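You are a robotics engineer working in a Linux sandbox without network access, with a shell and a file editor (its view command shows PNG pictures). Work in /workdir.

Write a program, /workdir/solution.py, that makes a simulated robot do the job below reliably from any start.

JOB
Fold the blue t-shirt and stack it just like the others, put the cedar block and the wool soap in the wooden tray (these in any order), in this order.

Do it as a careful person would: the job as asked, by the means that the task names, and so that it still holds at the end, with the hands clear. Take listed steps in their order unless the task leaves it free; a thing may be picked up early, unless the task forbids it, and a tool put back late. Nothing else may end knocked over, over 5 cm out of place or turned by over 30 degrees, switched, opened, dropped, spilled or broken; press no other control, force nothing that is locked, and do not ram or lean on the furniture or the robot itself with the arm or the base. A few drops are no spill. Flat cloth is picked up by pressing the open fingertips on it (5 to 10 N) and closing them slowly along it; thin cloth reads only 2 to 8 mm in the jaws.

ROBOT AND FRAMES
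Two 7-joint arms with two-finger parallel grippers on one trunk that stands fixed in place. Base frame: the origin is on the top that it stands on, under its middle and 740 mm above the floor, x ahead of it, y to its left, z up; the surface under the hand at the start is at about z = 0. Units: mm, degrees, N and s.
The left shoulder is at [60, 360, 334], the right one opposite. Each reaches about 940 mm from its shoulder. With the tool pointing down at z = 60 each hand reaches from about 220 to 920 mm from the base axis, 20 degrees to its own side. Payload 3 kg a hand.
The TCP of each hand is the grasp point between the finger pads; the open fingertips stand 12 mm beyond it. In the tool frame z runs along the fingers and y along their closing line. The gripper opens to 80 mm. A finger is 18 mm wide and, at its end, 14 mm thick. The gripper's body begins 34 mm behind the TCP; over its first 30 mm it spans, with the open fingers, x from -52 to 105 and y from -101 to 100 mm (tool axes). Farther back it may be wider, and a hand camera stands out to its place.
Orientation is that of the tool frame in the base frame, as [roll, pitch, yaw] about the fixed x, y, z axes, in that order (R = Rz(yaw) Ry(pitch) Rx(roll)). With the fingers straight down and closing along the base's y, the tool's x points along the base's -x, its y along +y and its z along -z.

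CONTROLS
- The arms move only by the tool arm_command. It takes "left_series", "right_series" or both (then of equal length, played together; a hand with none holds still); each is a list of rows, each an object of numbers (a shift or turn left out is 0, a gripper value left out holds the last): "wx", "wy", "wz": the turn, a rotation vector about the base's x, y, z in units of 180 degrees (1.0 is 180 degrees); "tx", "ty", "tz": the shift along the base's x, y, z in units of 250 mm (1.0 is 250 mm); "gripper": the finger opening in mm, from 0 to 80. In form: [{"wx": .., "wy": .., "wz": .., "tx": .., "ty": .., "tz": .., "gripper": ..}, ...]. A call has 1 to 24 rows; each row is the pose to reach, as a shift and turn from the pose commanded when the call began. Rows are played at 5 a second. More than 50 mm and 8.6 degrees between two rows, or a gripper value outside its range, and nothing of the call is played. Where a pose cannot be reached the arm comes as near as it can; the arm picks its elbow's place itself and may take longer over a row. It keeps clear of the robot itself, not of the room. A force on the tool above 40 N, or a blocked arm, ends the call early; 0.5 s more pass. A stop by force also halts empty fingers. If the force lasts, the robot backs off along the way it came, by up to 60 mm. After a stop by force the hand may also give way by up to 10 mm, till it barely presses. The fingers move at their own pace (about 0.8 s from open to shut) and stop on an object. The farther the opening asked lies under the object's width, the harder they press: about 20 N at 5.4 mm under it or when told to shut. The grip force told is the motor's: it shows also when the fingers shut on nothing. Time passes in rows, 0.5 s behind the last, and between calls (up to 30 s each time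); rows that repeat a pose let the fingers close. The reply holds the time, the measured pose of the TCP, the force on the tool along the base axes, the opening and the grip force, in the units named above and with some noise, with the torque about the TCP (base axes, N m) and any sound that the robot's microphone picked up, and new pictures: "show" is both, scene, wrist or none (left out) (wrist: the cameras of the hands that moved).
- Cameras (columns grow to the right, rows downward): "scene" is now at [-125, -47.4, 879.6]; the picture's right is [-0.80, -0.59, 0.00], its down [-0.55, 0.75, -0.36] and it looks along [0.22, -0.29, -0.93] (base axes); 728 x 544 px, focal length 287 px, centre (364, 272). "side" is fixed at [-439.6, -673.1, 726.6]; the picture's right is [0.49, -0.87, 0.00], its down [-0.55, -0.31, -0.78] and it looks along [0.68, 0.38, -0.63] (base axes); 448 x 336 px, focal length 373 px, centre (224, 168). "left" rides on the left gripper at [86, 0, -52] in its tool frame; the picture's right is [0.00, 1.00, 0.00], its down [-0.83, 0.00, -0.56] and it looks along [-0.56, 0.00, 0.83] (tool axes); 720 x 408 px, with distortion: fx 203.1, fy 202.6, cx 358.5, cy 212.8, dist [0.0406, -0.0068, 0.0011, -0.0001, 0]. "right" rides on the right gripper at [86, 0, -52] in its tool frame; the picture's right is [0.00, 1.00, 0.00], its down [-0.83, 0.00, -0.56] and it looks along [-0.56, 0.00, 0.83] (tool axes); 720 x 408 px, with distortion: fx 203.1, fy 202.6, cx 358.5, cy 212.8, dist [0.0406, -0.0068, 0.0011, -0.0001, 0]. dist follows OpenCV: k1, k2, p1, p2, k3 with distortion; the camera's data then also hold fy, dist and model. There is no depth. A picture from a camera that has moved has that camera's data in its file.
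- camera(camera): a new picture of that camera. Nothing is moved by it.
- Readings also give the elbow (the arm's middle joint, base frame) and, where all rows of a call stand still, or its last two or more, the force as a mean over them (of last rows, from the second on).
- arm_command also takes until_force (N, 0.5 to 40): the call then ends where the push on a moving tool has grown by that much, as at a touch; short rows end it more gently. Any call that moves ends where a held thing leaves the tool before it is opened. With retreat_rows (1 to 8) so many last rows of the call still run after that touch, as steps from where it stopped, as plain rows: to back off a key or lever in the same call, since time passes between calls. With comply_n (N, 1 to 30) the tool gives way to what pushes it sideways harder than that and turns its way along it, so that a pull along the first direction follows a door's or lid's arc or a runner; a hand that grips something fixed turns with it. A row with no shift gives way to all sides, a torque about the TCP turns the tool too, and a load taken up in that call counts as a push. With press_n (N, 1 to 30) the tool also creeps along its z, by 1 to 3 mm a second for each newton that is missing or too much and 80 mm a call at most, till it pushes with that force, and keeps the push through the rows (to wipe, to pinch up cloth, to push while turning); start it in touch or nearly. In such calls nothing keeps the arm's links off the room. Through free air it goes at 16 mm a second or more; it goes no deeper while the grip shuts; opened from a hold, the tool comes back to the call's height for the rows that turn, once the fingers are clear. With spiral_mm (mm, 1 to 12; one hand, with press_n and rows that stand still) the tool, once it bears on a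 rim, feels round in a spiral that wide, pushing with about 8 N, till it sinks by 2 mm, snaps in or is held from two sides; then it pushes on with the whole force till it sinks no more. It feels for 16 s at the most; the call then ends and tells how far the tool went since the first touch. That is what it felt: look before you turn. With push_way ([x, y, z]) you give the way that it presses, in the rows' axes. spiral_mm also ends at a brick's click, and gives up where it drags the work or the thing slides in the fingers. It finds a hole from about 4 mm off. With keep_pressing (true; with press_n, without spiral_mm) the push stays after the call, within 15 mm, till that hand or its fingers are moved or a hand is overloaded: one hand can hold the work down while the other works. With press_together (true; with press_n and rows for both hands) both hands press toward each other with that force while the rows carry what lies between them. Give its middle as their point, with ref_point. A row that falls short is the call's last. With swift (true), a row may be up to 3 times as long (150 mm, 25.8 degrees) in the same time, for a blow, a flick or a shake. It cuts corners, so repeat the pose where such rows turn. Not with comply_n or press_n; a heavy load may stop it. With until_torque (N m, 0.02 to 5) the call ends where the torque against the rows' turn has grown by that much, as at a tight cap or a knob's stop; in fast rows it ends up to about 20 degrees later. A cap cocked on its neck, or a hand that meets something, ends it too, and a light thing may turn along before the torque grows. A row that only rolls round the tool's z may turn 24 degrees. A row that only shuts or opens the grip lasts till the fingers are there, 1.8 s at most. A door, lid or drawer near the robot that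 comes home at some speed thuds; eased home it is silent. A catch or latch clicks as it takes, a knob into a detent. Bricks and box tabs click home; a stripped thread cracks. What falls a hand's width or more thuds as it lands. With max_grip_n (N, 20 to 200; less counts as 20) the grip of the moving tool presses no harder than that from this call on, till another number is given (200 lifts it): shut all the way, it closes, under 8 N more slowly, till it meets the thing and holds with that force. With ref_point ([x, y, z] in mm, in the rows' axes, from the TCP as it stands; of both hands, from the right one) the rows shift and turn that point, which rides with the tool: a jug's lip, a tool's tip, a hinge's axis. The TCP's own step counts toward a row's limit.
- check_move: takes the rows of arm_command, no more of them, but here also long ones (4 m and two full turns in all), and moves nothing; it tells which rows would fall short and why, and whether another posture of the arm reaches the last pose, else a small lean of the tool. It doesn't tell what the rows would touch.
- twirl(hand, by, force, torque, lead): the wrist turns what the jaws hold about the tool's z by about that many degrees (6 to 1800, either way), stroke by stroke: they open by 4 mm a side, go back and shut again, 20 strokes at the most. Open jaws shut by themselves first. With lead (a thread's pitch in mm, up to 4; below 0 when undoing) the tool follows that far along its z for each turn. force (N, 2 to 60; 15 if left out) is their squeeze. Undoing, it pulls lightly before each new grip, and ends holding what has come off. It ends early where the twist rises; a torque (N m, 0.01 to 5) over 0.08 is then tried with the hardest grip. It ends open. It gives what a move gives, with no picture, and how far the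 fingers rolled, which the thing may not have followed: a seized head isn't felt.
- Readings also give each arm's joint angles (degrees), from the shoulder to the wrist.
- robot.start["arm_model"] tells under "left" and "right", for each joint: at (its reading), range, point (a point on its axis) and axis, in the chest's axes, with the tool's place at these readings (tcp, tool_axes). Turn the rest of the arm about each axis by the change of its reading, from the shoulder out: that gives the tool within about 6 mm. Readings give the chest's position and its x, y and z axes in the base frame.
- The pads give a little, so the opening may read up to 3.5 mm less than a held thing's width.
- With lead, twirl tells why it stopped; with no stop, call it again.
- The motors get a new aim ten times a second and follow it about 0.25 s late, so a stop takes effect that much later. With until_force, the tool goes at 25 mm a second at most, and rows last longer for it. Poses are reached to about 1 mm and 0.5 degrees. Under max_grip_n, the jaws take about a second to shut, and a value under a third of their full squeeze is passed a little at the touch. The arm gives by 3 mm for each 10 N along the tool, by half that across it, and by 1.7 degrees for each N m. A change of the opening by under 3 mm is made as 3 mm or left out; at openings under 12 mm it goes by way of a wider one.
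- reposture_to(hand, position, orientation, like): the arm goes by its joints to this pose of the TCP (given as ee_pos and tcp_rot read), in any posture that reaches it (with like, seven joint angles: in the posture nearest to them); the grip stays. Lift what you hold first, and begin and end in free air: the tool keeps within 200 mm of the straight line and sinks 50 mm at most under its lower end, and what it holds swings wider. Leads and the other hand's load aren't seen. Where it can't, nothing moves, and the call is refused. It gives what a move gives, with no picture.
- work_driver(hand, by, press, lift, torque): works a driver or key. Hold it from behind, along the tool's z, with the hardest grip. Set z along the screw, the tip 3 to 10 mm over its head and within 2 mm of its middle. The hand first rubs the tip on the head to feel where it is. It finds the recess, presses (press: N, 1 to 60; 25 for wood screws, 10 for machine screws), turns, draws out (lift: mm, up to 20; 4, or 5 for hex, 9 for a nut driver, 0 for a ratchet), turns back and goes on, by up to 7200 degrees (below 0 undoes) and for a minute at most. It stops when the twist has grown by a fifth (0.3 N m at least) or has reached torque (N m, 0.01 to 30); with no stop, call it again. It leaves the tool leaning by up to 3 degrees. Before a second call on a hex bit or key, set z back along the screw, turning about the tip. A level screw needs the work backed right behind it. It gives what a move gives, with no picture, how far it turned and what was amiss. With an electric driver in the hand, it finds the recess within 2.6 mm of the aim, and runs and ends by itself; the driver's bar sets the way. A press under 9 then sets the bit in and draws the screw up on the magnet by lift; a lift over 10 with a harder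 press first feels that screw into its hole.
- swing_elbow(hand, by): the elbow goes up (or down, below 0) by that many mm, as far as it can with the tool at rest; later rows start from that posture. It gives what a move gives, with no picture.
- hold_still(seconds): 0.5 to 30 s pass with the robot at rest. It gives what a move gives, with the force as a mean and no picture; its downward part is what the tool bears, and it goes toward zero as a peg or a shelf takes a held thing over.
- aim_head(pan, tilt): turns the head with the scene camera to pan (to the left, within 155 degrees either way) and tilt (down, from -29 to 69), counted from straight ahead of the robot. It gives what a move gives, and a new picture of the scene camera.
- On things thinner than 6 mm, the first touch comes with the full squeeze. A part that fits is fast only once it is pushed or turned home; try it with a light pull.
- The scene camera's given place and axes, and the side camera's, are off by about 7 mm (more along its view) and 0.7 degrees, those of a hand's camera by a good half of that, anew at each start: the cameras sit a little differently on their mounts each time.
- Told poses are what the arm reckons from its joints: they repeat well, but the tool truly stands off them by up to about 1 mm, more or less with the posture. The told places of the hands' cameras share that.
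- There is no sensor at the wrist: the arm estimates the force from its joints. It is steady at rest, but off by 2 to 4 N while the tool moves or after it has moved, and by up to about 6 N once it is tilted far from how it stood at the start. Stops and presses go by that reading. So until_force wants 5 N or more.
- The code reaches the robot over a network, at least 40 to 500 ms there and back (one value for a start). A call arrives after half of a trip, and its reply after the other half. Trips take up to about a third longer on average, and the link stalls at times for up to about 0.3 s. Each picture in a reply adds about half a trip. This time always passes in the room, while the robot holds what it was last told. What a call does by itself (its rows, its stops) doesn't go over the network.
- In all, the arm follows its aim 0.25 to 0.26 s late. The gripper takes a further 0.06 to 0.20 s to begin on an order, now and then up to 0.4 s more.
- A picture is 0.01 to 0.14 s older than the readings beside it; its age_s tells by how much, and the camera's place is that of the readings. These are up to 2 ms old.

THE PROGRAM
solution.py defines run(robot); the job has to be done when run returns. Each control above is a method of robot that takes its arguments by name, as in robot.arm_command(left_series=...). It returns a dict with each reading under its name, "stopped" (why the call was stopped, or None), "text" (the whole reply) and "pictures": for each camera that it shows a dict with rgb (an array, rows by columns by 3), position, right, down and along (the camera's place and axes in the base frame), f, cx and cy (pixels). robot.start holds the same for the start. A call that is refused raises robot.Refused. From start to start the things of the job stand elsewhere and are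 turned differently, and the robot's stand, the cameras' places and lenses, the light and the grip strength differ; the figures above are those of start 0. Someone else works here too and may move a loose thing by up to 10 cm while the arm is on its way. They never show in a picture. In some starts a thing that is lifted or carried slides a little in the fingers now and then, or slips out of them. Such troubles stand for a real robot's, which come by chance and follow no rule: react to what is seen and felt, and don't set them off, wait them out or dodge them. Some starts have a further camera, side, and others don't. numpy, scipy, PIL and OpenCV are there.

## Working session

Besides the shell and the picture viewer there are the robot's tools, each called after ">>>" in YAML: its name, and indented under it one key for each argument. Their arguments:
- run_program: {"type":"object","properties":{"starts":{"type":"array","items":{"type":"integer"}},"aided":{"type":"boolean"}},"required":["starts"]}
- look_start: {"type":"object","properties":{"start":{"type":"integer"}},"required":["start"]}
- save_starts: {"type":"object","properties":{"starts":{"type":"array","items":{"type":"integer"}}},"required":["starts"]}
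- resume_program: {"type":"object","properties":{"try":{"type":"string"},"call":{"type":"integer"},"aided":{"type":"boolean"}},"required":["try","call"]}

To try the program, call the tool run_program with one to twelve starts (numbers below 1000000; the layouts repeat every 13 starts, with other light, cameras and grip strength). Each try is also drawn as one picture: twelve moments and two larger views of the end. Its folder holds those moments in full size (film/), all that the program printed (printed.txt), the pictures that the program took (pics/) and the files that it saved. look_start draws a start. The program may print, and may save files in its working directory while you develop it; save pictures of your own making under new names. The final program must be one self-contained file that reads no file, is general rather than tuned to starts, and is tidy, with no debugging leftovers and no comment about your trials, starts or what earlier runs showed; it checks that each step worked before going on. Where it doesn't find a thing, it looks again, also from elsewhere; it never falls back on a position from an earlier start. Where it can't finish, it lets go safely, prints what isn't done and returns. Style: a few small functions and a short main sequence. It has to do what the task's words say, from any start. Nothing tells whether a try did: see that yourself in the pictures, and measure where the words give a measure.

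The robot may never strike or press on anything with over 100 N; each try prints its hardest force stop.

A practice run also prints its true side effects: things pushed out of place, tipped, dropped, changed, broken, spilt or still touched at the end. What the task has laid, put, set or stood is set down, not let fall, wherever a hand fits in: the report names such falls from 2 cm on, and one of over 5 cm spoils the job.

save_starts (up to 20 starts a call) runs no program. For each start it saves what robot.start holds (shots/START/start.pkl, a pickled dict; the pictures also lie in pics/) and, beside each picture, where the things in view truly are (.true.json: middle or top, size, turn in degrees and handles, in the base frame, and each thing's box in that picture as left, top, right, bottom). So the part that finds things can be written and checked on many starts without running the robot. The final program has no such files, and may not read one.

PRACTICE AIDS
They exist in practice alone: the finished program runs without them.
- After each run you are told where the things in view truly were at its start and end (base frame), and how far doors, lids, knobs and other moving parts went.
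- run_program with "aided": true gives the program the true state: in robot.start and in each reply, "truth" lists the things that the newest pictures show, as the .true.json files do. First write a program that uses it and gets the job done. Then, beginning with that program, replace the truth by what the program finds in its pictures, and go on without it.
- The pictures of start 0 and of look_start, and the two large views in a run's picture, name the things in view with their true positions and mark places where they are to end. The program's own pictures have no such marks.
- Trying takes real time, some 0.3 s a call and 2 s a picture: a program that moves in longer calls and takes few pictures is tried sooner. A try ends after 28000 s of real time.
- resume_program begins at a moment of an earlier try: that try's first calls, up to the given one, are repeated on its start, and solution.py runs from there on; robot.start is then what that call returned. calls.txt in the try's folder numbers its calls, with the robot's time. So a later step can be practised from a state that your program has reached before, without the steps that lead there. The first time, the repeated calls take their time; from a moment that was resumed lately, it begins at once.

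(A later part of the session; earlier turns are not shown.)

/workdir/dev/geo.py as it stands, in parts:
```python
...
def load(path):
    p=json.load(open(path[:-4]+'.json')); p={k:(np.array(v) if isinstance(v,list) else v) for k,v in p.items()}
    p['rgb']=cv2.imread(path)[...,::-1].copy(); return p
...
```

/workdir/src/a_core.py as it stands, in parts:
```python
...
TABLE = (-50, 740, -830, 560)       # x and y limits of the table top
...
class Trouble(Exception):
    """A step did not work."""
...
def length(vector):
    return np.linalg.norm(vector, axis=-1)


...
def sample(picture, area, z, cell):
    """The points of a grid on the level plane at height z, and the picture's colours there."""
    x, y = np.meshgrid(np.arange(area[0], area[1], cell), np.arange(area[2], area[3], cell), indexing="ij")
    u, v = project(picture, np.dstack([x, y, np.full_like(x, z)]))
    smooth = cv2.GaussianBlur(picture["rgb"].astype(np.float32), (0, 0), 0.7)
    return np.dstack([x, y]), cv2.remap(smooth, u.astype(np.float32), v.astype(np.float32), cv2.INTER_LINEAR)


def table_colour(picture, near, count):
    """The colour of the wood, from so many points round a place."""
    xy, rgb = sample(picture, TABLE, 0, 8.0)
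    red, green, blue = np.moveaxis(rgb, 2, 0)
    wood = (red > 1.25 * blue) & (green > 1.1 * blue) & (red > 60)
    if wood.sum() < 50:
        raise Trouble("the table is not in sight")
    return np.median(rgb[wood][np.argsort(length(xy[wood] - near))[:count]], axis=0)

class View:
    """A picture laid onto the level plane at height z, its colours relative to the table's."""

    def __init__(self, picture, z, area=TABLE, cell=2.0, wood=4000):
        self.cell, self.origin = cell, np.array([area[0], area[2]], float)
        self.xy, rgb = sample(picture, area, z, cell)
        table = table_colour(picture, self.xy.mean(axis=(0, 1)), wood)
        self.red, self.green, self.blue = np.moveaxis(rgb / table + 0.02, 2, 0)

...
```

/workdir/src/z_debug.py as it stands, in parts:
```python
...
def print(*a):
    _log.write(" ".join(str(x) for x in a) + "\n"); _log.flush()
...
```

View /workdir/pics/t.png

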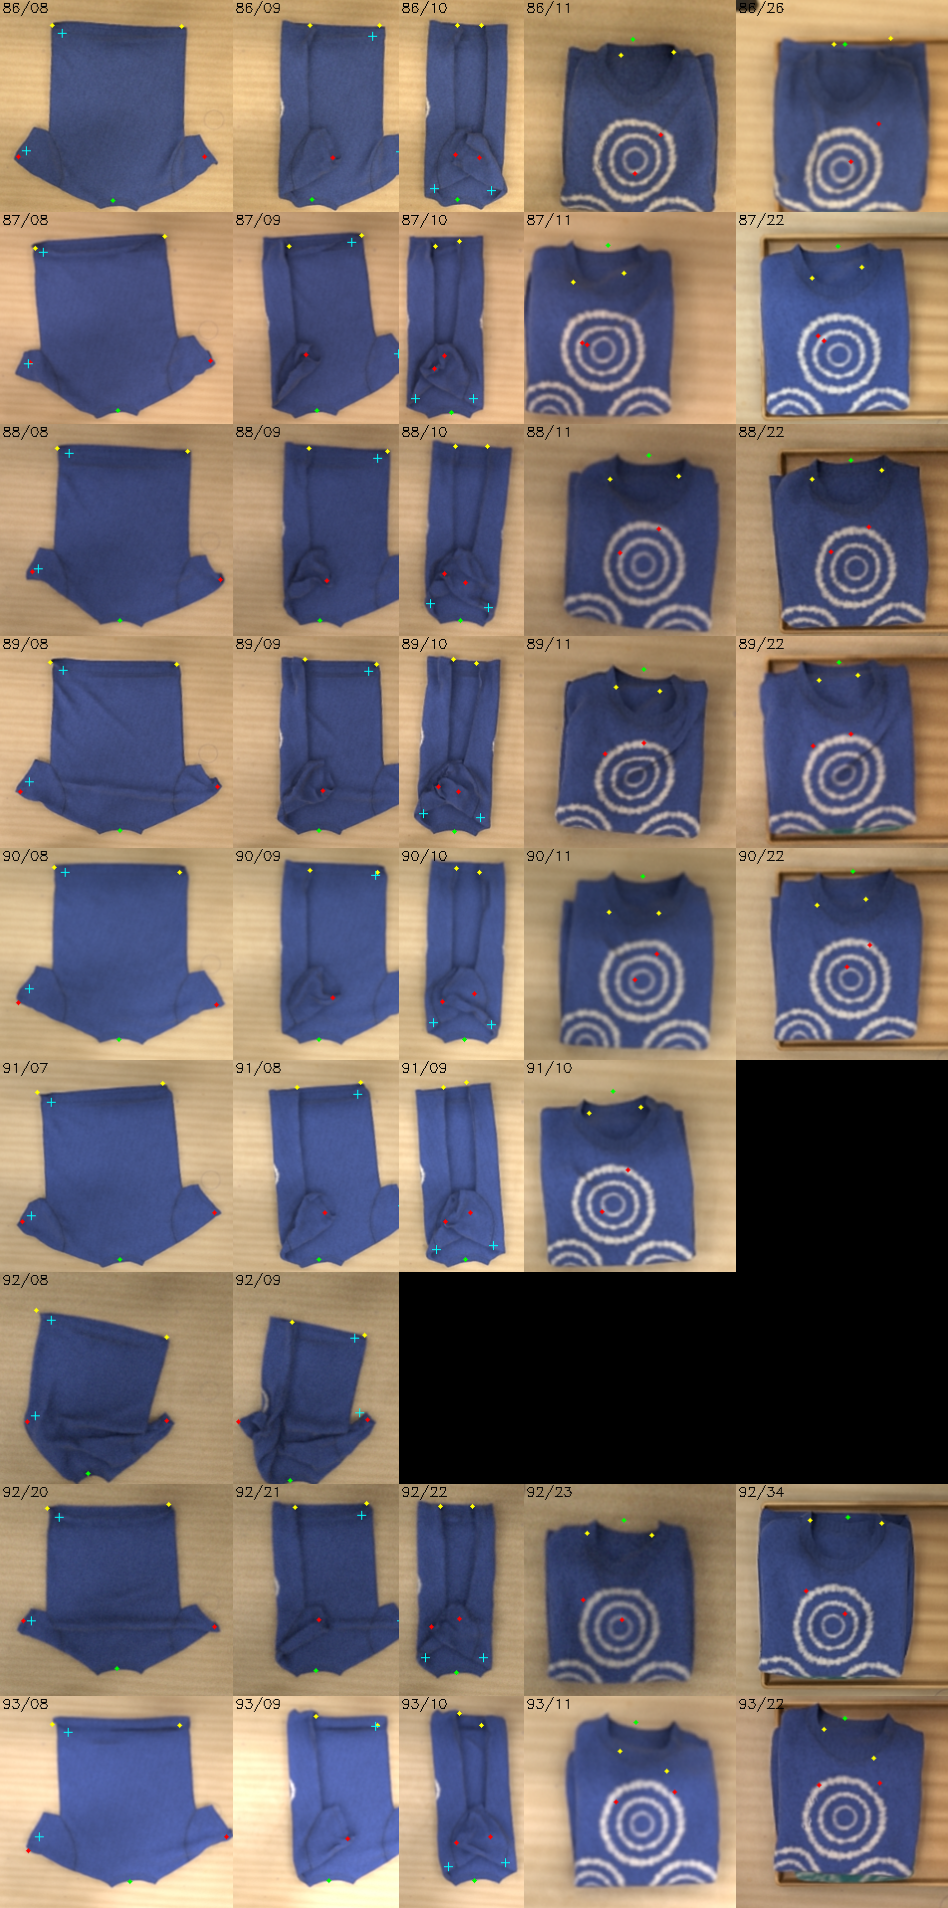

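```bash
cd /workdir && python3 - <<'EOF'
import pickle,cv2,numpy as np
ims=[pickle.load(open('runs/036_start91/look%02d.pkl'%k,'rb'))['pic']['rgb'][...,::-1] for k in (10,14,15,16)]
cv2.imwrite('pics/u.png',np.vstack([np.hstack(ims[:2]),np.hstack(ims[2:])]))
for im in ims: print(im[200:260,100:160].reshape(-1,3).mean(0)[::-1])
EOF
sed -n '/^> fold_side/,$p' runs/036_start92/log.txt | head -60 | cut -c1-220
```

```text
[223.04111111 192.92416667 149.25194444]
[121.80055556 106.77222222 107.33111111]
[124.87888889 109.93444444 111.14583333]
[134.6575     119.06527778 120.76222222]
> fold_side  Shirt<centre=[393, 54] printed=[] print_area=0> Layout<shirt=Shirt<centre=[393, 54] printed=[] print_area=0> frame=Frame<centre=[574, 28] yaw=-9.76 axes=[[1, 0], [0, 1]]> length=397> left 
> scoop  {left:([344, 194],R,[0, 1]),right:([574, 157],R,[0, 1])} 
    #91 204 reposture_to  l [348, 217, 133] w80.0 f[-1, 2, 0] q[16,-14,12,170,7,23,12]
    #92 207 reposture_to  r [578, 180, 133] w79.8 f[-1, 0, 0] q[30,52,24,73,-22,60,66]
    #93 208   l [348, 216, 49] w42.0 f[-2, 1, 2] q[17,9,6,168,-14,4,27] r [578, 179, 49] w41.8 f[-2, 3, 2] q[31,60,22,72,-24,52,67]
    #94 210   l [348, 216, 17] w41.8 f[-2, 2, 16] q[24,17,-2,166,-18,-3,29] r [579, 180, 15] w41.8 f[-2, -1, 2] q[32,64,20,69,-24,51,67]
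    #95 212   l [345, 196, 18] w5.7 f[0, 5, 14] q[26,17,-1,165,-16,-2,32] r [574, 159, 15] w3.1 f[-3, -1, 4] q[30,60,20,77,-24,47,67]
    #96 215   l [333, 134, 25] w5.0 f[1, 1, 1] q[33,17,3,161,-14,2,40] r [563, 92, 26] w2.9 f[-2, 1, 0] q[23,50,21,94,-26,40,67]
    #97 216   r [563, 92, 26] w2.9 f[-3, 1, 0] q[23,50,21,94,-26,40,67]
    #98 218   r [558, 62, 59] w25.0 f[-4, 1, 0] q[19,43,22,102,-24,39,65]
    #99 219   r [558, 62, 162] w80.0 f[-1, 1, 0] q[15,33,28,103,-20,49,62]
    #100 222 reposture_to  r [430, -480, 300] w80.0 f[-4, 0, -1] q[-20,-26,2,150,1,56,-19]
    #101 222   l [333, 134, 25] w5.0 f[0, 1, 1] q[33,17,3,161,-14,2,40]
    #102 225   l [328, 103, 58] w27.1 f[-1, 0, 0] q[32,11,10,160,-9,10,40]
    #103 226   l [328, 104, 160] w80.0 f[0, 2, 1] q[30,-11,15,161,7,30,29]
    #104 228 reposture_to  l [430, 480, 300] w80.0 f[-1, -1, 1] q[-20,-26,2,150,1,56,-19]
    #105 232 reposture_to  l [510, 1, 420] w80.0 f[0, -1, 1] q[26,15,10,84,10,99,36]
LOOK 9 #106 [([[570, 58, 19], [537, -117, 15], [333, -126, 2], [328, 188, 1]], [187, 61, 4], 47.0)]
    #107 236 reposture_to  l [430, 480, 300] w80.0 f[-1, 0, 1] q[-19,-26,1,150,1,56,-18]
> fold_side  Shirt<centre=[376, 22] printed=[] print_area=0> Layout<shirt=Shirt<centre=[393, 54] printed=[] print_area=0> frame=Frame<centre=[574, 28] yaw=-9.76 axes=[[1, 0], [0, 1]]> length=397> right 
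> scoop  {right:([350, -105],R,[0, -1]),left:([531, -95],R,[0, -1])} 
    #108 238 reposture_to  r [346, -128, 134] w80.0 f[-2, -2, 2] q[11,-7,30,162,8,25,43]
    #109 reposture_to REFUSED it found no way there; nothing moved
< TROUBLE scoop it found no way there; nothing moved
< TROUBLE fold_side it found no way there; nothing moved
< TROUBLE fold it found no way there; nothing moved
    #110 239   l [430, 480, 300] w80.0 f[-1, 0, 1] q[-19,-26,1,150,1,56,-19] r [346, -128, 134] w80.0 f[-2, -2, 2] q[11,-7,30,162,8,25,43]
    #111 240   r [346, -127, 160] w80.0 f[-2, 0, 2] q[13,-13,28,161,12,30,40]
    #112 242 reposture_to  r [430, -480, 300] w80.0 f[-5, 1, 0] q[-19,-26,1,150,1,56,-19]
> fold  
    #113 245 reposture_to  l [380, -40, 420] w80.0 f[-2, 0, 0] q[36,1,10,103,15,92,43]
LOOK 10 #114 [([[570, 58, 19], [537, -117, 15], [333, -126, 2], [328, 188, 1]], [187, 61, 4], 47.0)]
    #115 247 reposture_to  l [430, 481, 300] w80.0 f[0, 1, 2] q[-19,-26,1,150,1,56,-19]
> loosen  Shirt<centre=[375, 22] printed=[] print_area=0> 
    #116 250 reposture_to  l [456, 23, 330] w80.0 f[0, 0, 0] q[10,7,27,110,10,82,34]
LOOK 11 #117 [([[570, 58, 19], [537, -117, 15], [333, -126, 2], [328, 188, 1]], [187, 61, 4], 47.0)]
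    #118 253 reposture_to  l [430, 480, 300] w80.0 f[-2, 1, 1] q[-20,-26,2,150,1,56,-18]
> drag_out  left [378, 22] -60 1 {opening:70,heights:(72,45,16)}
> pinch  {left:([378, 22],R)} {opening:70,heights:(72,45,16)}
    #119 257   l [377, 21, 107] w69.9 f[-1, 0, 2] q[16,13,28,144,-14,25,-3]
    #120 259   l [377, 22, 72] w69.9 f[-1, -1, 1] q[20,18,24,143,-21,21,2]
    #121 260   l [377, 22, 72] w0.0 f[-1, -1, 1] q[20,18,24,143,-21,21,2]
    #122 261   l [378, 22, 82] w69.5 f[-1, 1, 0] q[19,17,25,144,-19,22,0]
    #123 263   l [378, 22, 45] w69.5 f[-1, 1, 2] q[21,23,21,142,-27,18,6]
    #124 264   l [378, 22, 45] w0.0 f[-1, 1, 2] q[21,23,21,142,-27,18,6]
    #125 266   l [377, 22, 55] w69.7 f[-1, 0, 0] q[20,22,22,142,-25,19,5]
    #126 267   l [378, 22, 16] w69.7 f[0, 1, 3] q[25,28,16,140,-31,14,10]
    #127 272   l [378, 22, 16] w4.2 f[0, 1, 3] q[25,28,16,140,-31,14,10]
> trail  left 1 
    #128 276   l [420, -110, 560] w4.2 f[-1, 1, 0] q[16,13,44,72,-9,99,58]
    #129 280   l [420, 279, 29] w4.2 f[-1, 0, 2] q[0,17,7,158,-24,5,30]
    #130 282   l [419, 310, 63] w18.5 f[0, 0, 1] q[-13,9,17,162,-15,10,19]
< trail ([420, 300])
< drag_out ([420, 300])
< loosen ([420, 300])
    #131 283   l [420, 310, 160] w80.0 f[-1, 0, 0] q[-14,-13,25,163,12,29,0]
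    #132 284 reposture_to  l [430, 481, 300] w80.0 f[-1, 1, 0] q[-20,-26,2,150,1,56,-19]
    #133 287 reposture_to  l [511, 0, 420] w80.0 f[0, -1, 2] q[24,16,12,84,10,99,36]
LOOK 12 #134 [([[437, 165, 2], [533, 164, 2], [470, 171, 1], [321, 105, 1]], [405, 108, 11], 58.0)]
    #135 290 reposture_to  l [430, 480, 300] w80.0 f[0, 1, 1] q[-20,-26,1,150,1,56,-19]
```

View /workdir/pics/u.png

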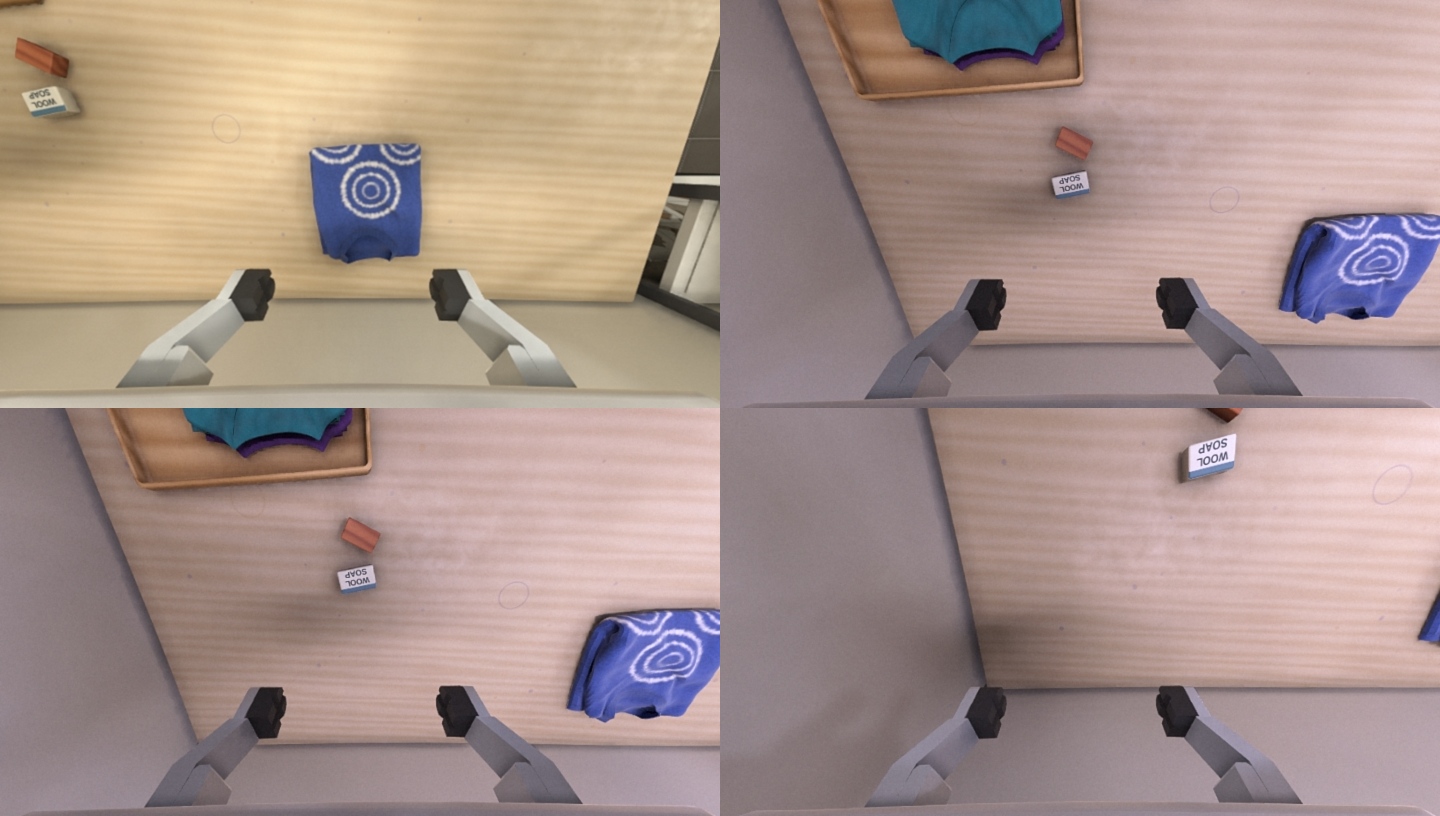

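```bash
cd /workdir && cat dev/ed.py && python3 - <<'EOF'
exec(open('dev/ed.py').read())
s=open(A).read()
a=s.index('def table_colour'); b=s.index('class View')
s=s[:a]+'''def table_colour(picture, near, count):
    """The colour of the table top, from so many points round a place that have its prevailing tint."""
    xy, rgb = sample(picture, TABLE, 0, 8.0)
    lit = rgb.min(axis=2) > 25
    if lit.sum() < 200:
        raise Trouble("the table is not in sight")
    xy, rgb = xy[lit], rgb[lit]
    tint = np.log(rgb[:, :2] / rgb[:, 2:])
    wood = length(tint - np.median(tint, axis=0)) < 0.1
    return np.median(rgb[wood][np.argsort(length(xy[wood] - near))[:count]], axis=0)


'''+s[b:]
open(A,'w').write(s)
EOF
cat > dev/t8.py <<'EOF'
import sys,glob,pickle,re; sys.path.insert(0,'/workdir/dev')
exec(''.join(open(f).read() for f in sorted(glob.glob('/workdir/src/[a-w]_*.py'))))
np.set_printoptions(precision=2,suppress=True,linewidth=200)
def old(picture, near, count):
    xy, rgb = sample(picture, TABLE, 0, 8.0)
    red, green, blue = np.moveaxis(rgb, 2, 0)
    wood = (red > 1.25 * blue) & (green > 1.1 * blue) & (red > 60)
    if wood.sum() < 50: return np.ones(3)
    return np.median(rgb[wood][np.argsort(length(xy[wood] - near))[:count]], axis=0)
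out=[]
for d in sorted(glob.glob('/workdir/runs/'+sys.argv[1])):
    for f in sorted(glob.glob(d+'/look*.pkl')):
        pic=pickle.load(open(f,'rb'))['pic']
        near=np.array(pic['position'][:2])
        xy, rgb = sample(pic, TABLE, 0, 8.0); lit = rgb.min(axis=2) > 25; rgb=rgb[lit]
        tint = np.log(rgb[:, :2] / rgb[:, 2:]); frac=(length(tint - np.median(tint, axis=0)) < 0.1).mean()
        a,b=old(pic,near,500),table_colour(pic,near,500)
        r=np.log(a/b); out.append((np.ptp(r),frac,f[-22:],a,b,lit.sum(),np.round(pic['position'])))
out.sort(key=lambda t:-t[0])
for o in out[:22]: print(*o)
print(len(out)); out.sort(key=lambda t:t[1])
for o in out[:12]: print(*o)
EOF
python3 dev/t8.py '03[256]*'; sed -n '/^LOOK 7/,/^LOOK 8/p' runs/036_start92/log.txt | cut -c1-220; grep -c draw_sleeves runs/036*/log.txt
```

```text
def sub(f,a,b):
    s=open(f).read(); assert s.count(a)==1,(f,a,s.count(a)); open(f,'w').write(s.replace(a,b))
def cut(f,a,b,new=''):
    s=open(f).read(); i=s.index(a); j=s.index(b,i) if b else len(s); open(f,'w').write(s[:i]+new+s[j:])
A,B,C,D,E,F=['/workdir/src/'+n+'.py' for n in 'a_core b_unfold c_fold d_tray e_things f_main'.split()]
0.600974 0.5188331627430911 035_start82/look31.pkl [175.79 125.19  75.82] [254.58 254.49 200.27] 9770 [ 107. -630.  414.]
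0.5729984 0.32229965156794427 035_start82/look40.pkl [149.97 108.99  68.89] [185.81 171.8  151.38] 4018 [  73. -700.  200.]
0.52337277 0.5851077076329224 035_start82/look34.pkl [145.74 104.59  63.12] [254.54 249.42 186.05] 8031 [ 101. -676.  291.]
0.5231785 0.5586404001224865 035_start82/look26.pkl [176.04 130.74  79.88] [254.55 254.21 194.9 ] 9797 [ 109. -630.  414.]
0.5174876 0.6518013832972024 035_start82/look33.pkl [158.95 111.32  67.27] [254.35 239.71 180.61] 9687 [ 107. -629.  414.]
0.5163973 0.5488291236322732 035_start82/look37.pkl [173.43 125.85  79.8 ] [254.46 254.26 196.24] 9779 [ 107. -630.  414.]
0.50930184 0.5483262018625724 035_start82/look38.pkl [150.86 109.91  68.74] [254.46 254.28 192.94] 7946 [ 101. -678.  291.]
0.4985043 0.5598316912972086 035_start82/look41.pkl [172.53 128.92  80.56] [254.52 254.18 195.64] 9744 [ 107. -630.  414.]
0.48825794 0.5797772494055813 035_start82/look28.pkl [149.77 109.93  66.15] [254.46 246.31 183.13] 7991 [  99. -678.  290.]
0.4604388 0.516613339896628 035_start82/look32.pkl [138.33  99.91  60.66] [254.49 237.96 176.84] 8126 [  99. -679.  291.]
0.44757473 0.5426935269454954 035_start82/look19.pkl [171.83 131.57  82.94] [254.58 253.4  192.25] 9779 [ 107. -629.  413.]
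0.42631358 0.5835602871998019 035_start82/look42.pkl [142.99 105.72  65.92] [254.36 242.1  179.61] 8078 [  99. -679.  290.]
0.3964471 0.6004299754299754 036_start89/look32.pkl [99.52 66.81 40.23] [158.34 128.58  95.15] 9768 [ 122. -630.  414.]
0.3939808 0.6131416421990483 032_start72/look29.pkl [118.56  83.73  49.92] [181.01 151.73 113.02] 9877 [ 122. -630.  414.]
0.39377093 0.6014914700173665 036_start89/look30.pkl [102.19  68.62  41.41] [161.55 131.55  97.06] 9789 [ 122. -630.  414.]
0.39079309 0.6103430619559652 032_start72/look31.pkl [108.46  76.66  45.83] [167.27 140.34 104.47] 9765 [ 122. -630.  414.]
0.38954324 0.5754428833231521 036_start86/look40.pkl [128.89  89.07  50.54] [216.72 178.19 125.46] 9822 [ 117. -630.  414.]
0.3863011 0.5661114538350812 036_start86/look34.pkl [132.87  92.74  52.23] [225.06 185.02 130.18] 9726 [ 118. -630.  414.]
0.3839218 0.5674751243781094 036_start86/look36.pkl [126.39  88.    49.8 ] [211.76 173.79 122.49] 9648 [ 118. -629.  413.]
0.38329887 0.602925082081385 035_start85/look32.pkl [122.34  87.97  55.48] [201.87 171.44 134.32] 10051 [ 125. -630.  414.]
0.37500417 0.5360216129677806 036_start90/look32.pkl [111.41  79.36  49.71] [185.19 157.22 120.23] 9994 [ 135. -629.  414.]
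0.3748778 0.6023046092184369 035_start85/look30.pkl [117.86  84.32  53.24] [192.35 162.84 126.42] 9980 [ 126. -630.  414.]
927
0.11508294 0.3096181931984143 035_start82/look16.pkl [252.63 213.07 155.73] [254.65 234.3  176.12] 4793 [ 264. -444.  216.]
0.5729984 0.32229965156794427 035_start82/look40.pkl [149.97 108.99  68.89] [185.81 171.8  151.38] 4018 [  73. -700.  200.]
0.1244663 0.43356327038335407 035_start82/look15.pkl [254.34 219.97 161.51] [254.69 244.27 183.16] 8843 [ 308. -469.  330.]
0.083371505 0.43651797001986636 035_start82/look14.pkl [230.36 193.41 139.79] [254.49 223.43 167.86] 5537 [ 298. -482.  200.]
0.32230464 0.44239726736362694 035_start83/look41.pkl [142.73 102.89  60.21] [208.49 170.42 121.41] 9661 [ 107. -629.  414.]
0.121980555 0.4473356714560471 035_start82/look13.pkl [253.69 215.14 158.05] [254.7  239.14 179.26] 8839 [ 308. -469.  331.]
0.28387275 0.44999520567647905 035_start83/look39.pkl [138.83 101.09  60.78] [190.39 155.49 110.72] 10429 [ 154. -619.  414.]
0.25520787 0.4529005782503264 035_start82/look25.pkl [254.1  224.97 149.59] [254.74 254.12 193.57] 16083 [267. -49. 414.]
0.23777714 0.4658616187989556 035_start82/look20.pkl [232.59 186.84 125.18] [254.48 232.59 173.73] 15320 [272. -10. 413.]
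0.05652783 0.4791946308724832 035_start82/look36.pkl [253.99 216.25 157.43] [254.57 225.38 166.97] 2980 [ 475. -670.  200.]
0.36141038 0.4805461451596345 035_start82/look27.pkl [145.85 108.76  65.61] [250.56 213.5  161.78] 9741 [ 107. -630.  414.]
0.07996001 0.48985629754860527 035_start82/look35.pkl [254.4  222.08 163.7 ] [254.67 236.3  177.52] 4732 [ 474. -669.  331.]
LOOK 7 #71 [([[636, 157, 15], [632, -159, 16], [328, -184, 3], [362, 154, 1]], [215, -7, 2], 35.0)]
    #72 170 reposture_to  l [430, 481, 300] w80.0 f[0, 1, 0] q[-19,-26,1,150,1,56,-18]
  layout Frame<centre=[636, -7] yaw=-0.706 axes=[[1, 0], [0, 1]]> len 428 widths [304, 302, 300, 302, 302, 302] print 0.0 sleeves [-278, 158] [-306, -195]
  layout Frame<centre=[636, -7] yaw=-0.706 axes=[[1, 0], [0, 1]]> len 428 widths [304, 302, 300, 302, 302, 302] print 0.0 sleeves [-278, 158] [-306, -195]
  layout Frame<centre=[636, -7] yaw=-0.706 axes=[[1, 0], [0, 1]]> len 428 widths [304, 302, 300, 302, 302, 302] print 0.0 sleeves [-278, 158] [-306, -195]
> draw_sleeves  Layout<shirt=Shirt<centre=[437, -10] printed=[] print_area=0> frame=Frame<centre=[636, -7] yaw=-0.706 axes=[[1, 0], [0, 1]]> length=428> 
> scoop  {left:([368, 146],R,[0, 1]),right:([336, -176],R,[0, -1])} {opening:36}
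    #73 172 reposture_to  l [368, 166, 133] w80.0 f[-1, 0, 1] q[6,-8,28,163,8,24,26]
    #74 173 reposture_to  r [336, -196, 133] w80.0 f[-2, 0, 1] q[17,-14,16,170,9,24,26]
    #75 175   l [368, 165, 49] w35.5 f[-1, 1, 1] q[10,13,17,160,-26,9,50] r [336, -196, 49] w36.1 f[-1, -1, 0] q[17,9,9,168,-17,4,43]
    #76 176   l [368, 165, 18] w35.7 f[-1, 1, 12] q[18,20,6,157,-34,3,57] r [336, -195, 16] w35.9 f[-4, -2, 8] q[27,18,-2,165,-22,-3,47]
    #77 178   l [369, 148, 18] w0.0 f[-1, 5, 14] q[20,21,7,156,-32,4,58] r [337, -178, 16] w4.2 f[-2, -3, 7] q[29,18,-1,164,-20,-2,49]
    #78 179   l [368, 162, 48] w42.4 f[-1, 0, 0] q[9,13,17,159,-26,9,50]
    #79 180   l [368, 161, 17] w42.2 f[-2, 3, 16] q[18,20,6,157,-33,3,57]
    #80 182   l [369, 141, 18] w1.9 f[0, 5, 14] q[21,21,7,155,-32,4,58]
    #81 183   l [367, 141, 30] w1.9 f[0, 0, 0] q[17,18,11,156,-30,7,56] r [336, -178, 30] w3.8 f[-1, 0, -1] q[26,14,2,165,-19,1,48]
    #82 187  STOP(stopped in row 8 (left hand): the force on the tool changed by as much as was asked; the commanded pose now li) l [327, 213, 31] w2.1 f[-1, -6, 0] q[21,14,-3,168,-38,-2,55] r [320, -221, 30] w2.9 f[-1, 
    #83 188   l [328, 213, 18] w2.1 f[-1, -6, 4] q[27,17,-8,166,-38,-4,57] r [320, -222, 18] w2.9 f[-1, 7, 1] q[30,16,-8,170,-21,-6,44]
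    #84 190   l [327, 235, 50] w16.0 f[-1, 1, 1] q[6,7,10,171,-31,3,46] r [320, -244, 51] w17.0 f[-3, 0, -1] q[12,5,5,174,-21,1,40]
    #85 192   l [354, 235, 160] w80.0 f[-2, 1, -1] q[-1,-22,29,170,21,32,8] r [357, -244, 160] w79.8 f[-3, 1, 0] q[3,-21,22,170,16,31,11]
    #86 194 reposture_to  r [430, -480, 300] w79.8 f[-3, 0, 1] q[-19,-26,1,150,1,56,-19]
    #87 196 reposture_to  l [430, 479, 299] w80.0 f[0, 1, 1] q[-20,-26,2,150,1,56,-18]
    #88 199 reposture_to  l [510, 1, 420] w80.0 f[0, 1, 0] q[25,15,11,84,10,99,35]
LOOK 8 #89 [([[598, 193, 6], [532, -121, 15], [332, -122, 2], [329, 213, 1]], [203, 67, 10], 30.0)]
runs/036_start86/log.txt:1
runs/036_start87/log.txt:1
runs/036_start88/log.txt:1
runs/036_start89/log.txt:1
runs/036_start90/log.txt:1
runs/036_start91/log.txt:1
runs/036_start92/log.txt:2
runs/036_start93/log.txt:1
```

```bash
cd /workdir && python3 - <<'EOF'
import pickle,glob,json
for d in sorted(glob.glob('runs/036*')):
    fs=sorted(glob.glob(d+'/look*.pkl'))
    for f in fs[::-1]:
        t={x['name']:x for x in pickle.load(open(f,'rb'))['truth'] or []}
        if 'blue tie-dyed t-shirt' in t and 'folded teal t-shirt' in t:
            print(f)
            for k in ('blue tie-dyed t-shirt','folded teal t-shirt','folded purple t-shirt'):
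                if k in t: print('  ',{a:b for a,b in t[k].items() if a not in('box',)})
            break
EOF
python3 dev/t5.py '03[256]*'
```

```text
runs/036_start86/look45.pkl
   {'name': 'blue tie-dyed t-shirt', 'centre': [108.0, -593.0, 59.0], 'corners': [[11.0, -679.0, 58.0], [229.0, -689.0, 60.0], [237.0, -500.0, 47.0], [23.0, -497.0, 49.0]], 'top_z': 83.0, 'own_corners': [[217.0, -574.0, 54.0], [224.0, -646.0, 59.0], [66.0, -595.0, 55.0], [114.0, -630.0, 66.0]], 'lies_open': 0.31, 'neck': [216.0, -587.0, 56.0]}
   {'name': 'folded teal t-shirt', 'centre': [111.0, -593.0, 37.0], 'size': [189.0, 229.0, 21.0], 'yaw': -89.0, 'tilt': 0, 'foot_top_z': [27.0, 48.0]}
   {'name': 'folded purple t-shirt', 'centre': [118.0, -591.0, 16.0], 'size': [189.0, 229.0, 21.0], 'yaw': -91.0, 'tilt': 0, 'foot_top_z': [4.0, 28.0]}
runs/036_start87/look37.pkl
   {'name': 'blue tie-dyed t-shirt', 'centre': [97.0, -597.0, 61.0], 'corners': [[2.0, -505.0, 51.0], [2.0, -690.0, 63.0], [205.0, -684.0, 72.0], [196.0, -504.0, 51.0]], 'top_z': 85.0, 'own_corners': [[169.0, -567.0, 67.0], [182.0, -631.0, 66.0], [96.0, -574.0, 52.0], [88.0, -581.0, 59.0]], 'lies_open': 0.28, 'neck': [209.0, -600.0, 51.0]}
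   {'name': 'folded teal t-shirt', 'centre': [103.0, -599.0, 37.0], 'size': [189.0, 229.0, 21.0], 'yaw': -90.0, 'tilt': 0, 'foot_top_z': [27.0, 48.0]}
   {'name': 'folded purple t-shirt', 'centre': [111.0, -599.0, 16.0], 'size': [189.0, 229.0, 21.0], 'yaw': -91.0, 'tilt': 0, 'foot_top_z': [4.0, 28.0]}
runs/036_start88/look37.pkl
   {'name': 'blue tie-dyed t-shirt', 'centre': [94.0, -594.0, 59.0], 'corners': [[-2.0, -513.0, 58.0], [-2.0, -688.0, 60.0], [202.0, -685.0, 59.0], [193.0, -485.0, 49.0]], 'top_z': 80.0, 'own_corners': [[186.0, -544.0, 59.0], [196.0, -633.0, 56.0], [93.0, -568.0, 52.0], [124.0, -616.0, 57.0]], 'lies_open': 0.28, 'neck': [210.0, -595.0, 54.0]}
   {'name': 'folded teal t-shirt', 'centre': [102.0, -597.0, 37.0], 'size': [189.0, 229.0, 21.0], 'yaw': -90.0, 'tilt': 0, 'foot_top_z': [27.0, 48.0]}
   {'name': 'folded purple t-shirt', 'centre': [109.0, -596.0, 16.0], 'size': [189.0, 229.0, 21.0], 'yaw': -91.0, 'tilt': 0, 'foot_top_z': [4.0, 28.0]}
runs/036_start89/look37.pkl
   {'name': 'blue tie-dyed t-shirt', 'centre': [116.0, -588.0, 59.0], 'corners': [[17.0, -501.0, 67.0], [21.0, -683.0, 58.0], [227.0, -670.0, 50.0], [220.0, -491.0, 49.0]], 'top_z': 79.0, 'own_corners': [[206.0, -565.0, 61.0], [211.0, -615.0, 63.0], [122.0, -556.0, 61.0], [137.0, -605.0, 57.0]], 'lies_open': 0.28, 'neck': [228.0, -591.0, 51.0]}
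   {'name': 'folded teal t-shirt', 'centre': [115.0, -593.0, 37.0], 'size': [189.0, 229.0, 21.0], 'yaw': -90.0, 'tilt': 0, 'foot_top_z': [27.0, 48.0]}
   {'name': 'folded purple t-shirt', 'centre': [122.0, -592.0, 16.0], 'size': [189.0, 229.0, 21.0], 'yaw': -91.0, 'tilt': 0, 'foot_top_z': [4.0, 28.0]}
runs/036_start90/look37.pkl
   {'name': 'blue tie-dyed t-shirt', 'centre': [126.0, -592.0, 59.0], 'corners': [[29.0, -499.0, 69.0], [29.0, -685.0, 52.0], [231.0, -685.0, 52.0], [217.0, -491.0, 53.0]], 'top_z': 81.0, 'own_corners': [[200.0, -555.0, 61.0], [205.0, -619.0, 56.0], [120.0, -594.0, 52.0], [148.0, -623.0, 65.0]], 'lies_open': 0.3, 'neck': [242.0, -603.0, 47.0]}
   {'name': 'folded teal t-shirt', 'centre': [127.0, -598.0, 37.0], 'size': [189.0, 229.0, 21.0], 'yaw': -90.0, 'tilt': 0, 'foot_top_z': [27.0, 48.0]}
   {'name': 'folded purple t-shirt', 'centre': [134.0, -597.0, 16.0], 'size': [189.0, 229.0, 21.0], 'yaw': -91.0, 'tilt': 0, 'foot_top_z': [4.0, 28.0]}
runs/036_start91/look15.pkl
   {'name': 'blue tie-dyed t-shirt', 'centre': [532.0, 22.0, 14.0], 'corners': [[438.0, 111.0, 12.0], [447.0, -82.0, 16.0], [641.0, -68.0, 2.0], [632.0, 120.0, 18.0]], 'top_z': 40.0, 'own_corners': [[622.0, 52.0, 8.0], [630.0, -14.0, 11.0], [496.0, 35.0, 15.0], [549.0, 2.0, 9.0]], 'lies_open': 0.28, 'neck': [650.0, 21.0, 6.0]}
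   {'name': 'folded teal t-shirt', 'centre': [108.0, -586.0, 37.0], 'size': [189.0, 229.0, 21.0], 'yaw': -85.0, 'tilt': 0, 'foot_top_z': [27.0, 48.0]}
   {'name': 'folded purple t-shirt', 'centre': [117.0, -581.0, 16.0], 'size': [189.0, 229.0, 21.0], 'yaw': -87.0, 'tilt': 0, 'foot_top_z': [4.0, 28.0]}
runs/036_start92/look57.pkl
   {'name': 'blue tie-dyed t-shirt', 'centre': [113.0, -591.0, 59.0], 'corners': [[14.0, -676.0, 63.0], [225.0, -688.0, 53.0], [232.0, -499.0, 50.0], [24.0, -492.0, 61.0]], 'top_z': 93.0, 'own_corners': [[213.0, -556.0, 53.0], [208.0, -648.0, 57.0], [123.0, -550.0, 60.0], [92.0, -599.0, 62.0]], 'lies_open': 0.3, 'neck': [215.0, -605.0, 52.0]}
   {'name': 'folded teal t-shirt', 'centre': [115.0, -595.0, 37.0], 'size': [189.0, 229.0, 21.0], 'yaw': -90.0, 'tilt': 0, 'foot_top_z': [27.0, 48.0]}
   {'name': 'folded purple t-shirt', 'centre': [122.0, -594.0, 16.0], 'size': [189.0, 229.0, 21.0], 'yaw': -91.0, 'tilt': 0, 'foot_top_z': [4.0, 28.0]}
runs/036_start93/look37.pkl
   {'name': 'blue tie-dyed t-shirt', 'centre': [115.0, -585.0, 60.0], 'corners': [[13.0, -665.0, 57.0], [202.0, -683.0, 61.0], [222.0, -505.0, 68.0], [25.0, -492.0, 68.0]], 'top_z': 81.0, 'own_corners': [[207.0, -562.0, 54.0], [170.0, -625.0, 60.0], [135.0, -554.0, 58.0], [138.0, -633.0, 64.0]], 'lies_open': 0.27, 'neck': [222.0, -589.0, 47.0]}
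   {'name': 'folded teal t-shirt', 'centre': [109.0, -590.0, 37.0], 'size': [189.0, 229.0, 21.0], 'yaw': -90.0, 'tilt': 0, 'foot_top_z': [27.0, 48.0]}
   {'name': 'folded purple t-shirt', 'centre': [122.0, -589.0, 16.0], 'size': [189.0, 229.0, 21.0], 'yaw': -91.0, 'tilt': 0, 'foot_top_z': [4.0, 28.0]}
cedar block 0 102 lowest good [(0.77, '2_start74/look14'), (0.79, '2_start74/look28'), (0.79, '5_start84/look30'), (0.79, '6_start89/look29')] 
     highest bad [(0.59, '2_start74/look16', 21), (0.54, '2_start71/look20', 21), (0.52, '2_start77/look15', 29), (0.48, '2_start72/look16', 30)] 
     miss [('5_start82/look40', 0.44, 101)]
cedar block 6 41 lowest good [(0.56, '6_start89/look37'), (0.6, '6_start89/look31'), (0.61, '2_start72/look30'), (0.62, '2_start72/look36')] 
     highest bad [(0.42, '5_start82/look42', 61), (0.42, '5_start82/look38', 45), (0.4, '5_start82/look34', 67), (0.39, '5_start82/look28', 589)] 
     miss [('5_start82/look32', 0.35, 160), ('5_start82/look34', 0.4, 67), ('5_start82/look38', 0.42, 45), ('5_start82/look42', 0.42, 61)]
wool soap 0 104 lowest good [(0.68, '5_start82/look14'), (0.75, '6_start86/look13'), (0.75, '6_start92/look49'), (0.8, '5_start84/look29')] 
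     highest bad [(0.68, '6_start90/look14', 13), (0.68, '5_start82/look16', 121), (0.66, '6_start89/look15', 142), (0.66, '5_start82/look40', 121)] 
     miss [('5_start82/look39', 0.37, 13), ('5_start82/look40', 0.66, 121)]
wool soap 6 12 lowest good [(0.62, '2_start71/look41'), (0.65, '5_start81/look38'), (0.7, '6_start92/look57'), (0.76, '6_start88/look37')] 
     highest bad [(0.72, '6_start87/look27', 540), (0.7, '6_start89/look27', 303), (0.7, '5_start85/look27', 592), (0.69, '6_start87/look33', 540)] 
     miss [('5_start82/look38', 0.66, 84), ('5_start82/look42', 0.65, 150), ('6_start90/look37', 0.67, 131)]
```

```bash
cd /workdir && cat dev/t6.py; grep -A1 -E "^> extent" runs/036*/log.txt | grep -v "^--" | head -4 | cut -c1-200;  grep -E "^< extent" runs/036*/log.txt | cut -c1-200
```

```text
import sys,pickle,glob,re; sys.path.insert(0,'/workdir/dev')
src=''.join(open(f).read() for f in sorted(glob.glob('/workdir/src/[a-w]_*.py'))); exec(src)
from PIL import Image
ims=[]
for a in sys.argv[1:]:
    g,k=a.split(':'); k=int(k); d=glob.glob('/workdir/runs/'+g)[0]
    for l in open(d+'/log.txt'):
        if l.startswith('LOOK'): kk=int(l.split()[1])
        m=re.match(r'> things_in pic [\[(]([-0-9.]+), ?([-0-9.]+)[\])] ?(\d*)',l)
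        if m and kk==k: near,floor=np.array([float(m[1]),float(m[2])]),int(m[3] or 0)
    if floor: near=near+(0,-103)
    p=pickle.load(open(d+'/look%02d.pkl'%k,'rb'))['pic']
    view=View(p,floor+18,around(near,230),1.5)
    print(a,near,table_colour(p,near),{n:(lambda r:(round(float(r[0]),2),r[1].centre))(view.match(kind(view),size,20,8,np.arange(0,180,5))) for n,(size,kind) in THINGS.items()})
    m=np.dstack([view.is_cedar(),view.is_soap(),0*view.red])[::-1,::-1]
    rgb=sample(p,around(near,230),floor+18,1.5)[1][::-1,::-1]
    ims.append(np.hstack([rgb.astype(np.uint8),(m*255).astype(np.uint8)]))
if len(ims)%2: ims.append(ims[-1]*0)
Image.fromarray(np.vstack([np.hstack(ims[i:i+2]) for i in range(0,len(ims),2)])).save('/workdir/pics/t.png')
runs/036_start86/log.txt:> extent  Frame<centre=[233, -46] yaw=0 axes=[[1, 0], [0, 1]]> 40 is_cloth 
runs/036_start86/log.txt-    #219 524 reposture_to  r [430, -480, 300] w79.9 f[2, 0, 1] q[-19,-26,1,150,1,56,-19]
runs/036_start86/log.txt:> extent  Frame<centre=[234, -45] yaw=0 axes=[[1, 0], [0, 1]]> 68 is_blue 
runs/036_start86/log.txt-    #239 573 reposture_to  r [430, -480, 300] w79.9 f[1, 1, 1] q[-19,-26,1,150,1,56,-19]
runs/036_start86/log.txt:< extent [[-114, -60], [106, 124]]
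runs/036_start86/log.txt:< extent [[-103, -70], [118, 128]]
runs/036_start87/log.txt:< extent [[-114, -53], [102, 128]]
runs/036_start87/log.txt:< extent [[-110, -56], [102, 130]]
runs/036_start88/log.txt:< extent [[-116, -56], [99, 124]]
runs/036_start88/log.txt:< extent [[-110, -61], [101, 136]]
runs/036_start89/log.txt:< extent [[-111, -51], [101, 125]]
runs/036_start89/log.txt:< extent [[-94, -52], [108, 133]]
runs/036_start90/log.txt:< extent [[-114, -58], [102, 124]]
runs/036_start90/log.txt:< extent [[-101, -64], [113, 130]]
runs/036_start92/log.txt:< extent [[-114, -60], [98, 118]]
runs/036_start92/log.txt:< extent [[-102, -66], [101, 124]]
runs/036_start93/log.txt:< extent [[-115, -54], [100, 128]]
runs/036_start93/log.txt:< extent [[-104, -56], [108, 134]]
```

```bash
cd /workdir && sed -i 's/view=View(p,floor+18,around(near,230),1.5)/view=View(p,floor+18,around(near,230),1.5,500)/; s/table_colour(p,near)/table_colour(p,near,500)/' dev/t6.py && python3 dev/t6.py '036*90:37' '036*87:27' '036*89:37' '035*82:38' '032*71:41' '036*89:15' '036*91:14' '035*82:16'
```

```text
036*90:37 [ 130. -836.] [182.19617 153.83746 115.99644] {'cedar block': (0.73, array([  87.5, -731.5])), 'wool soap': (0.67, array([ 114.5, -847. ]))}
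036*87:27 [ 105. -837.] [182.60667 161.24483 123.33375] {'cedar block': (0.13, array([ 148., -713.])), 'wool soap': (0.72, array([   7. , -669.5]))}
036*89:37 [ 116. -834.] [157.02155  126.60411   91.438416] {'cedar block': (0.56, array([  67.5, -734. ])), 'wool soap': (0.86, array([ 157.5, -731. ]))}
035*82:38 [ 102. -732.] [254.52417 254.3768  193.08752] {'cedar block': (0.42, array([  92.5, -713. ])), 'wool soap': (0.66, array([ 188.5, -659. ]))}
032*71:41 [ 118. -730.] [167.62671 148.0612  120.33809] {'cedar block': (0.81, array([  75.5, -730.5])), 'wool soap': (0.62, array([ 165.5, -732. ]))}
036*89:15 [ 294. -446.] [176.63133 143.88051 106.59256] {'cedar block': (0.9, array([ 296.5, -446.5])), 'wool soap': (0.66, array([ 425.5, -592. ]))}
036*91:14 [ 380. -470.] [158.21774 133.54703 127.56734] {'cedar block': (0.91, array([ 315., -478.])), 'wool soap': (0.91, array([ 376.5, -482.5]))}
035*82:16 [ 284. -445.] [254.65872 234.0637  175.76474] {'cedar block': (0.92, array([ 282., -444.])), 'wool soap': (0.68, array([ 433.5, -630. ]))}
```

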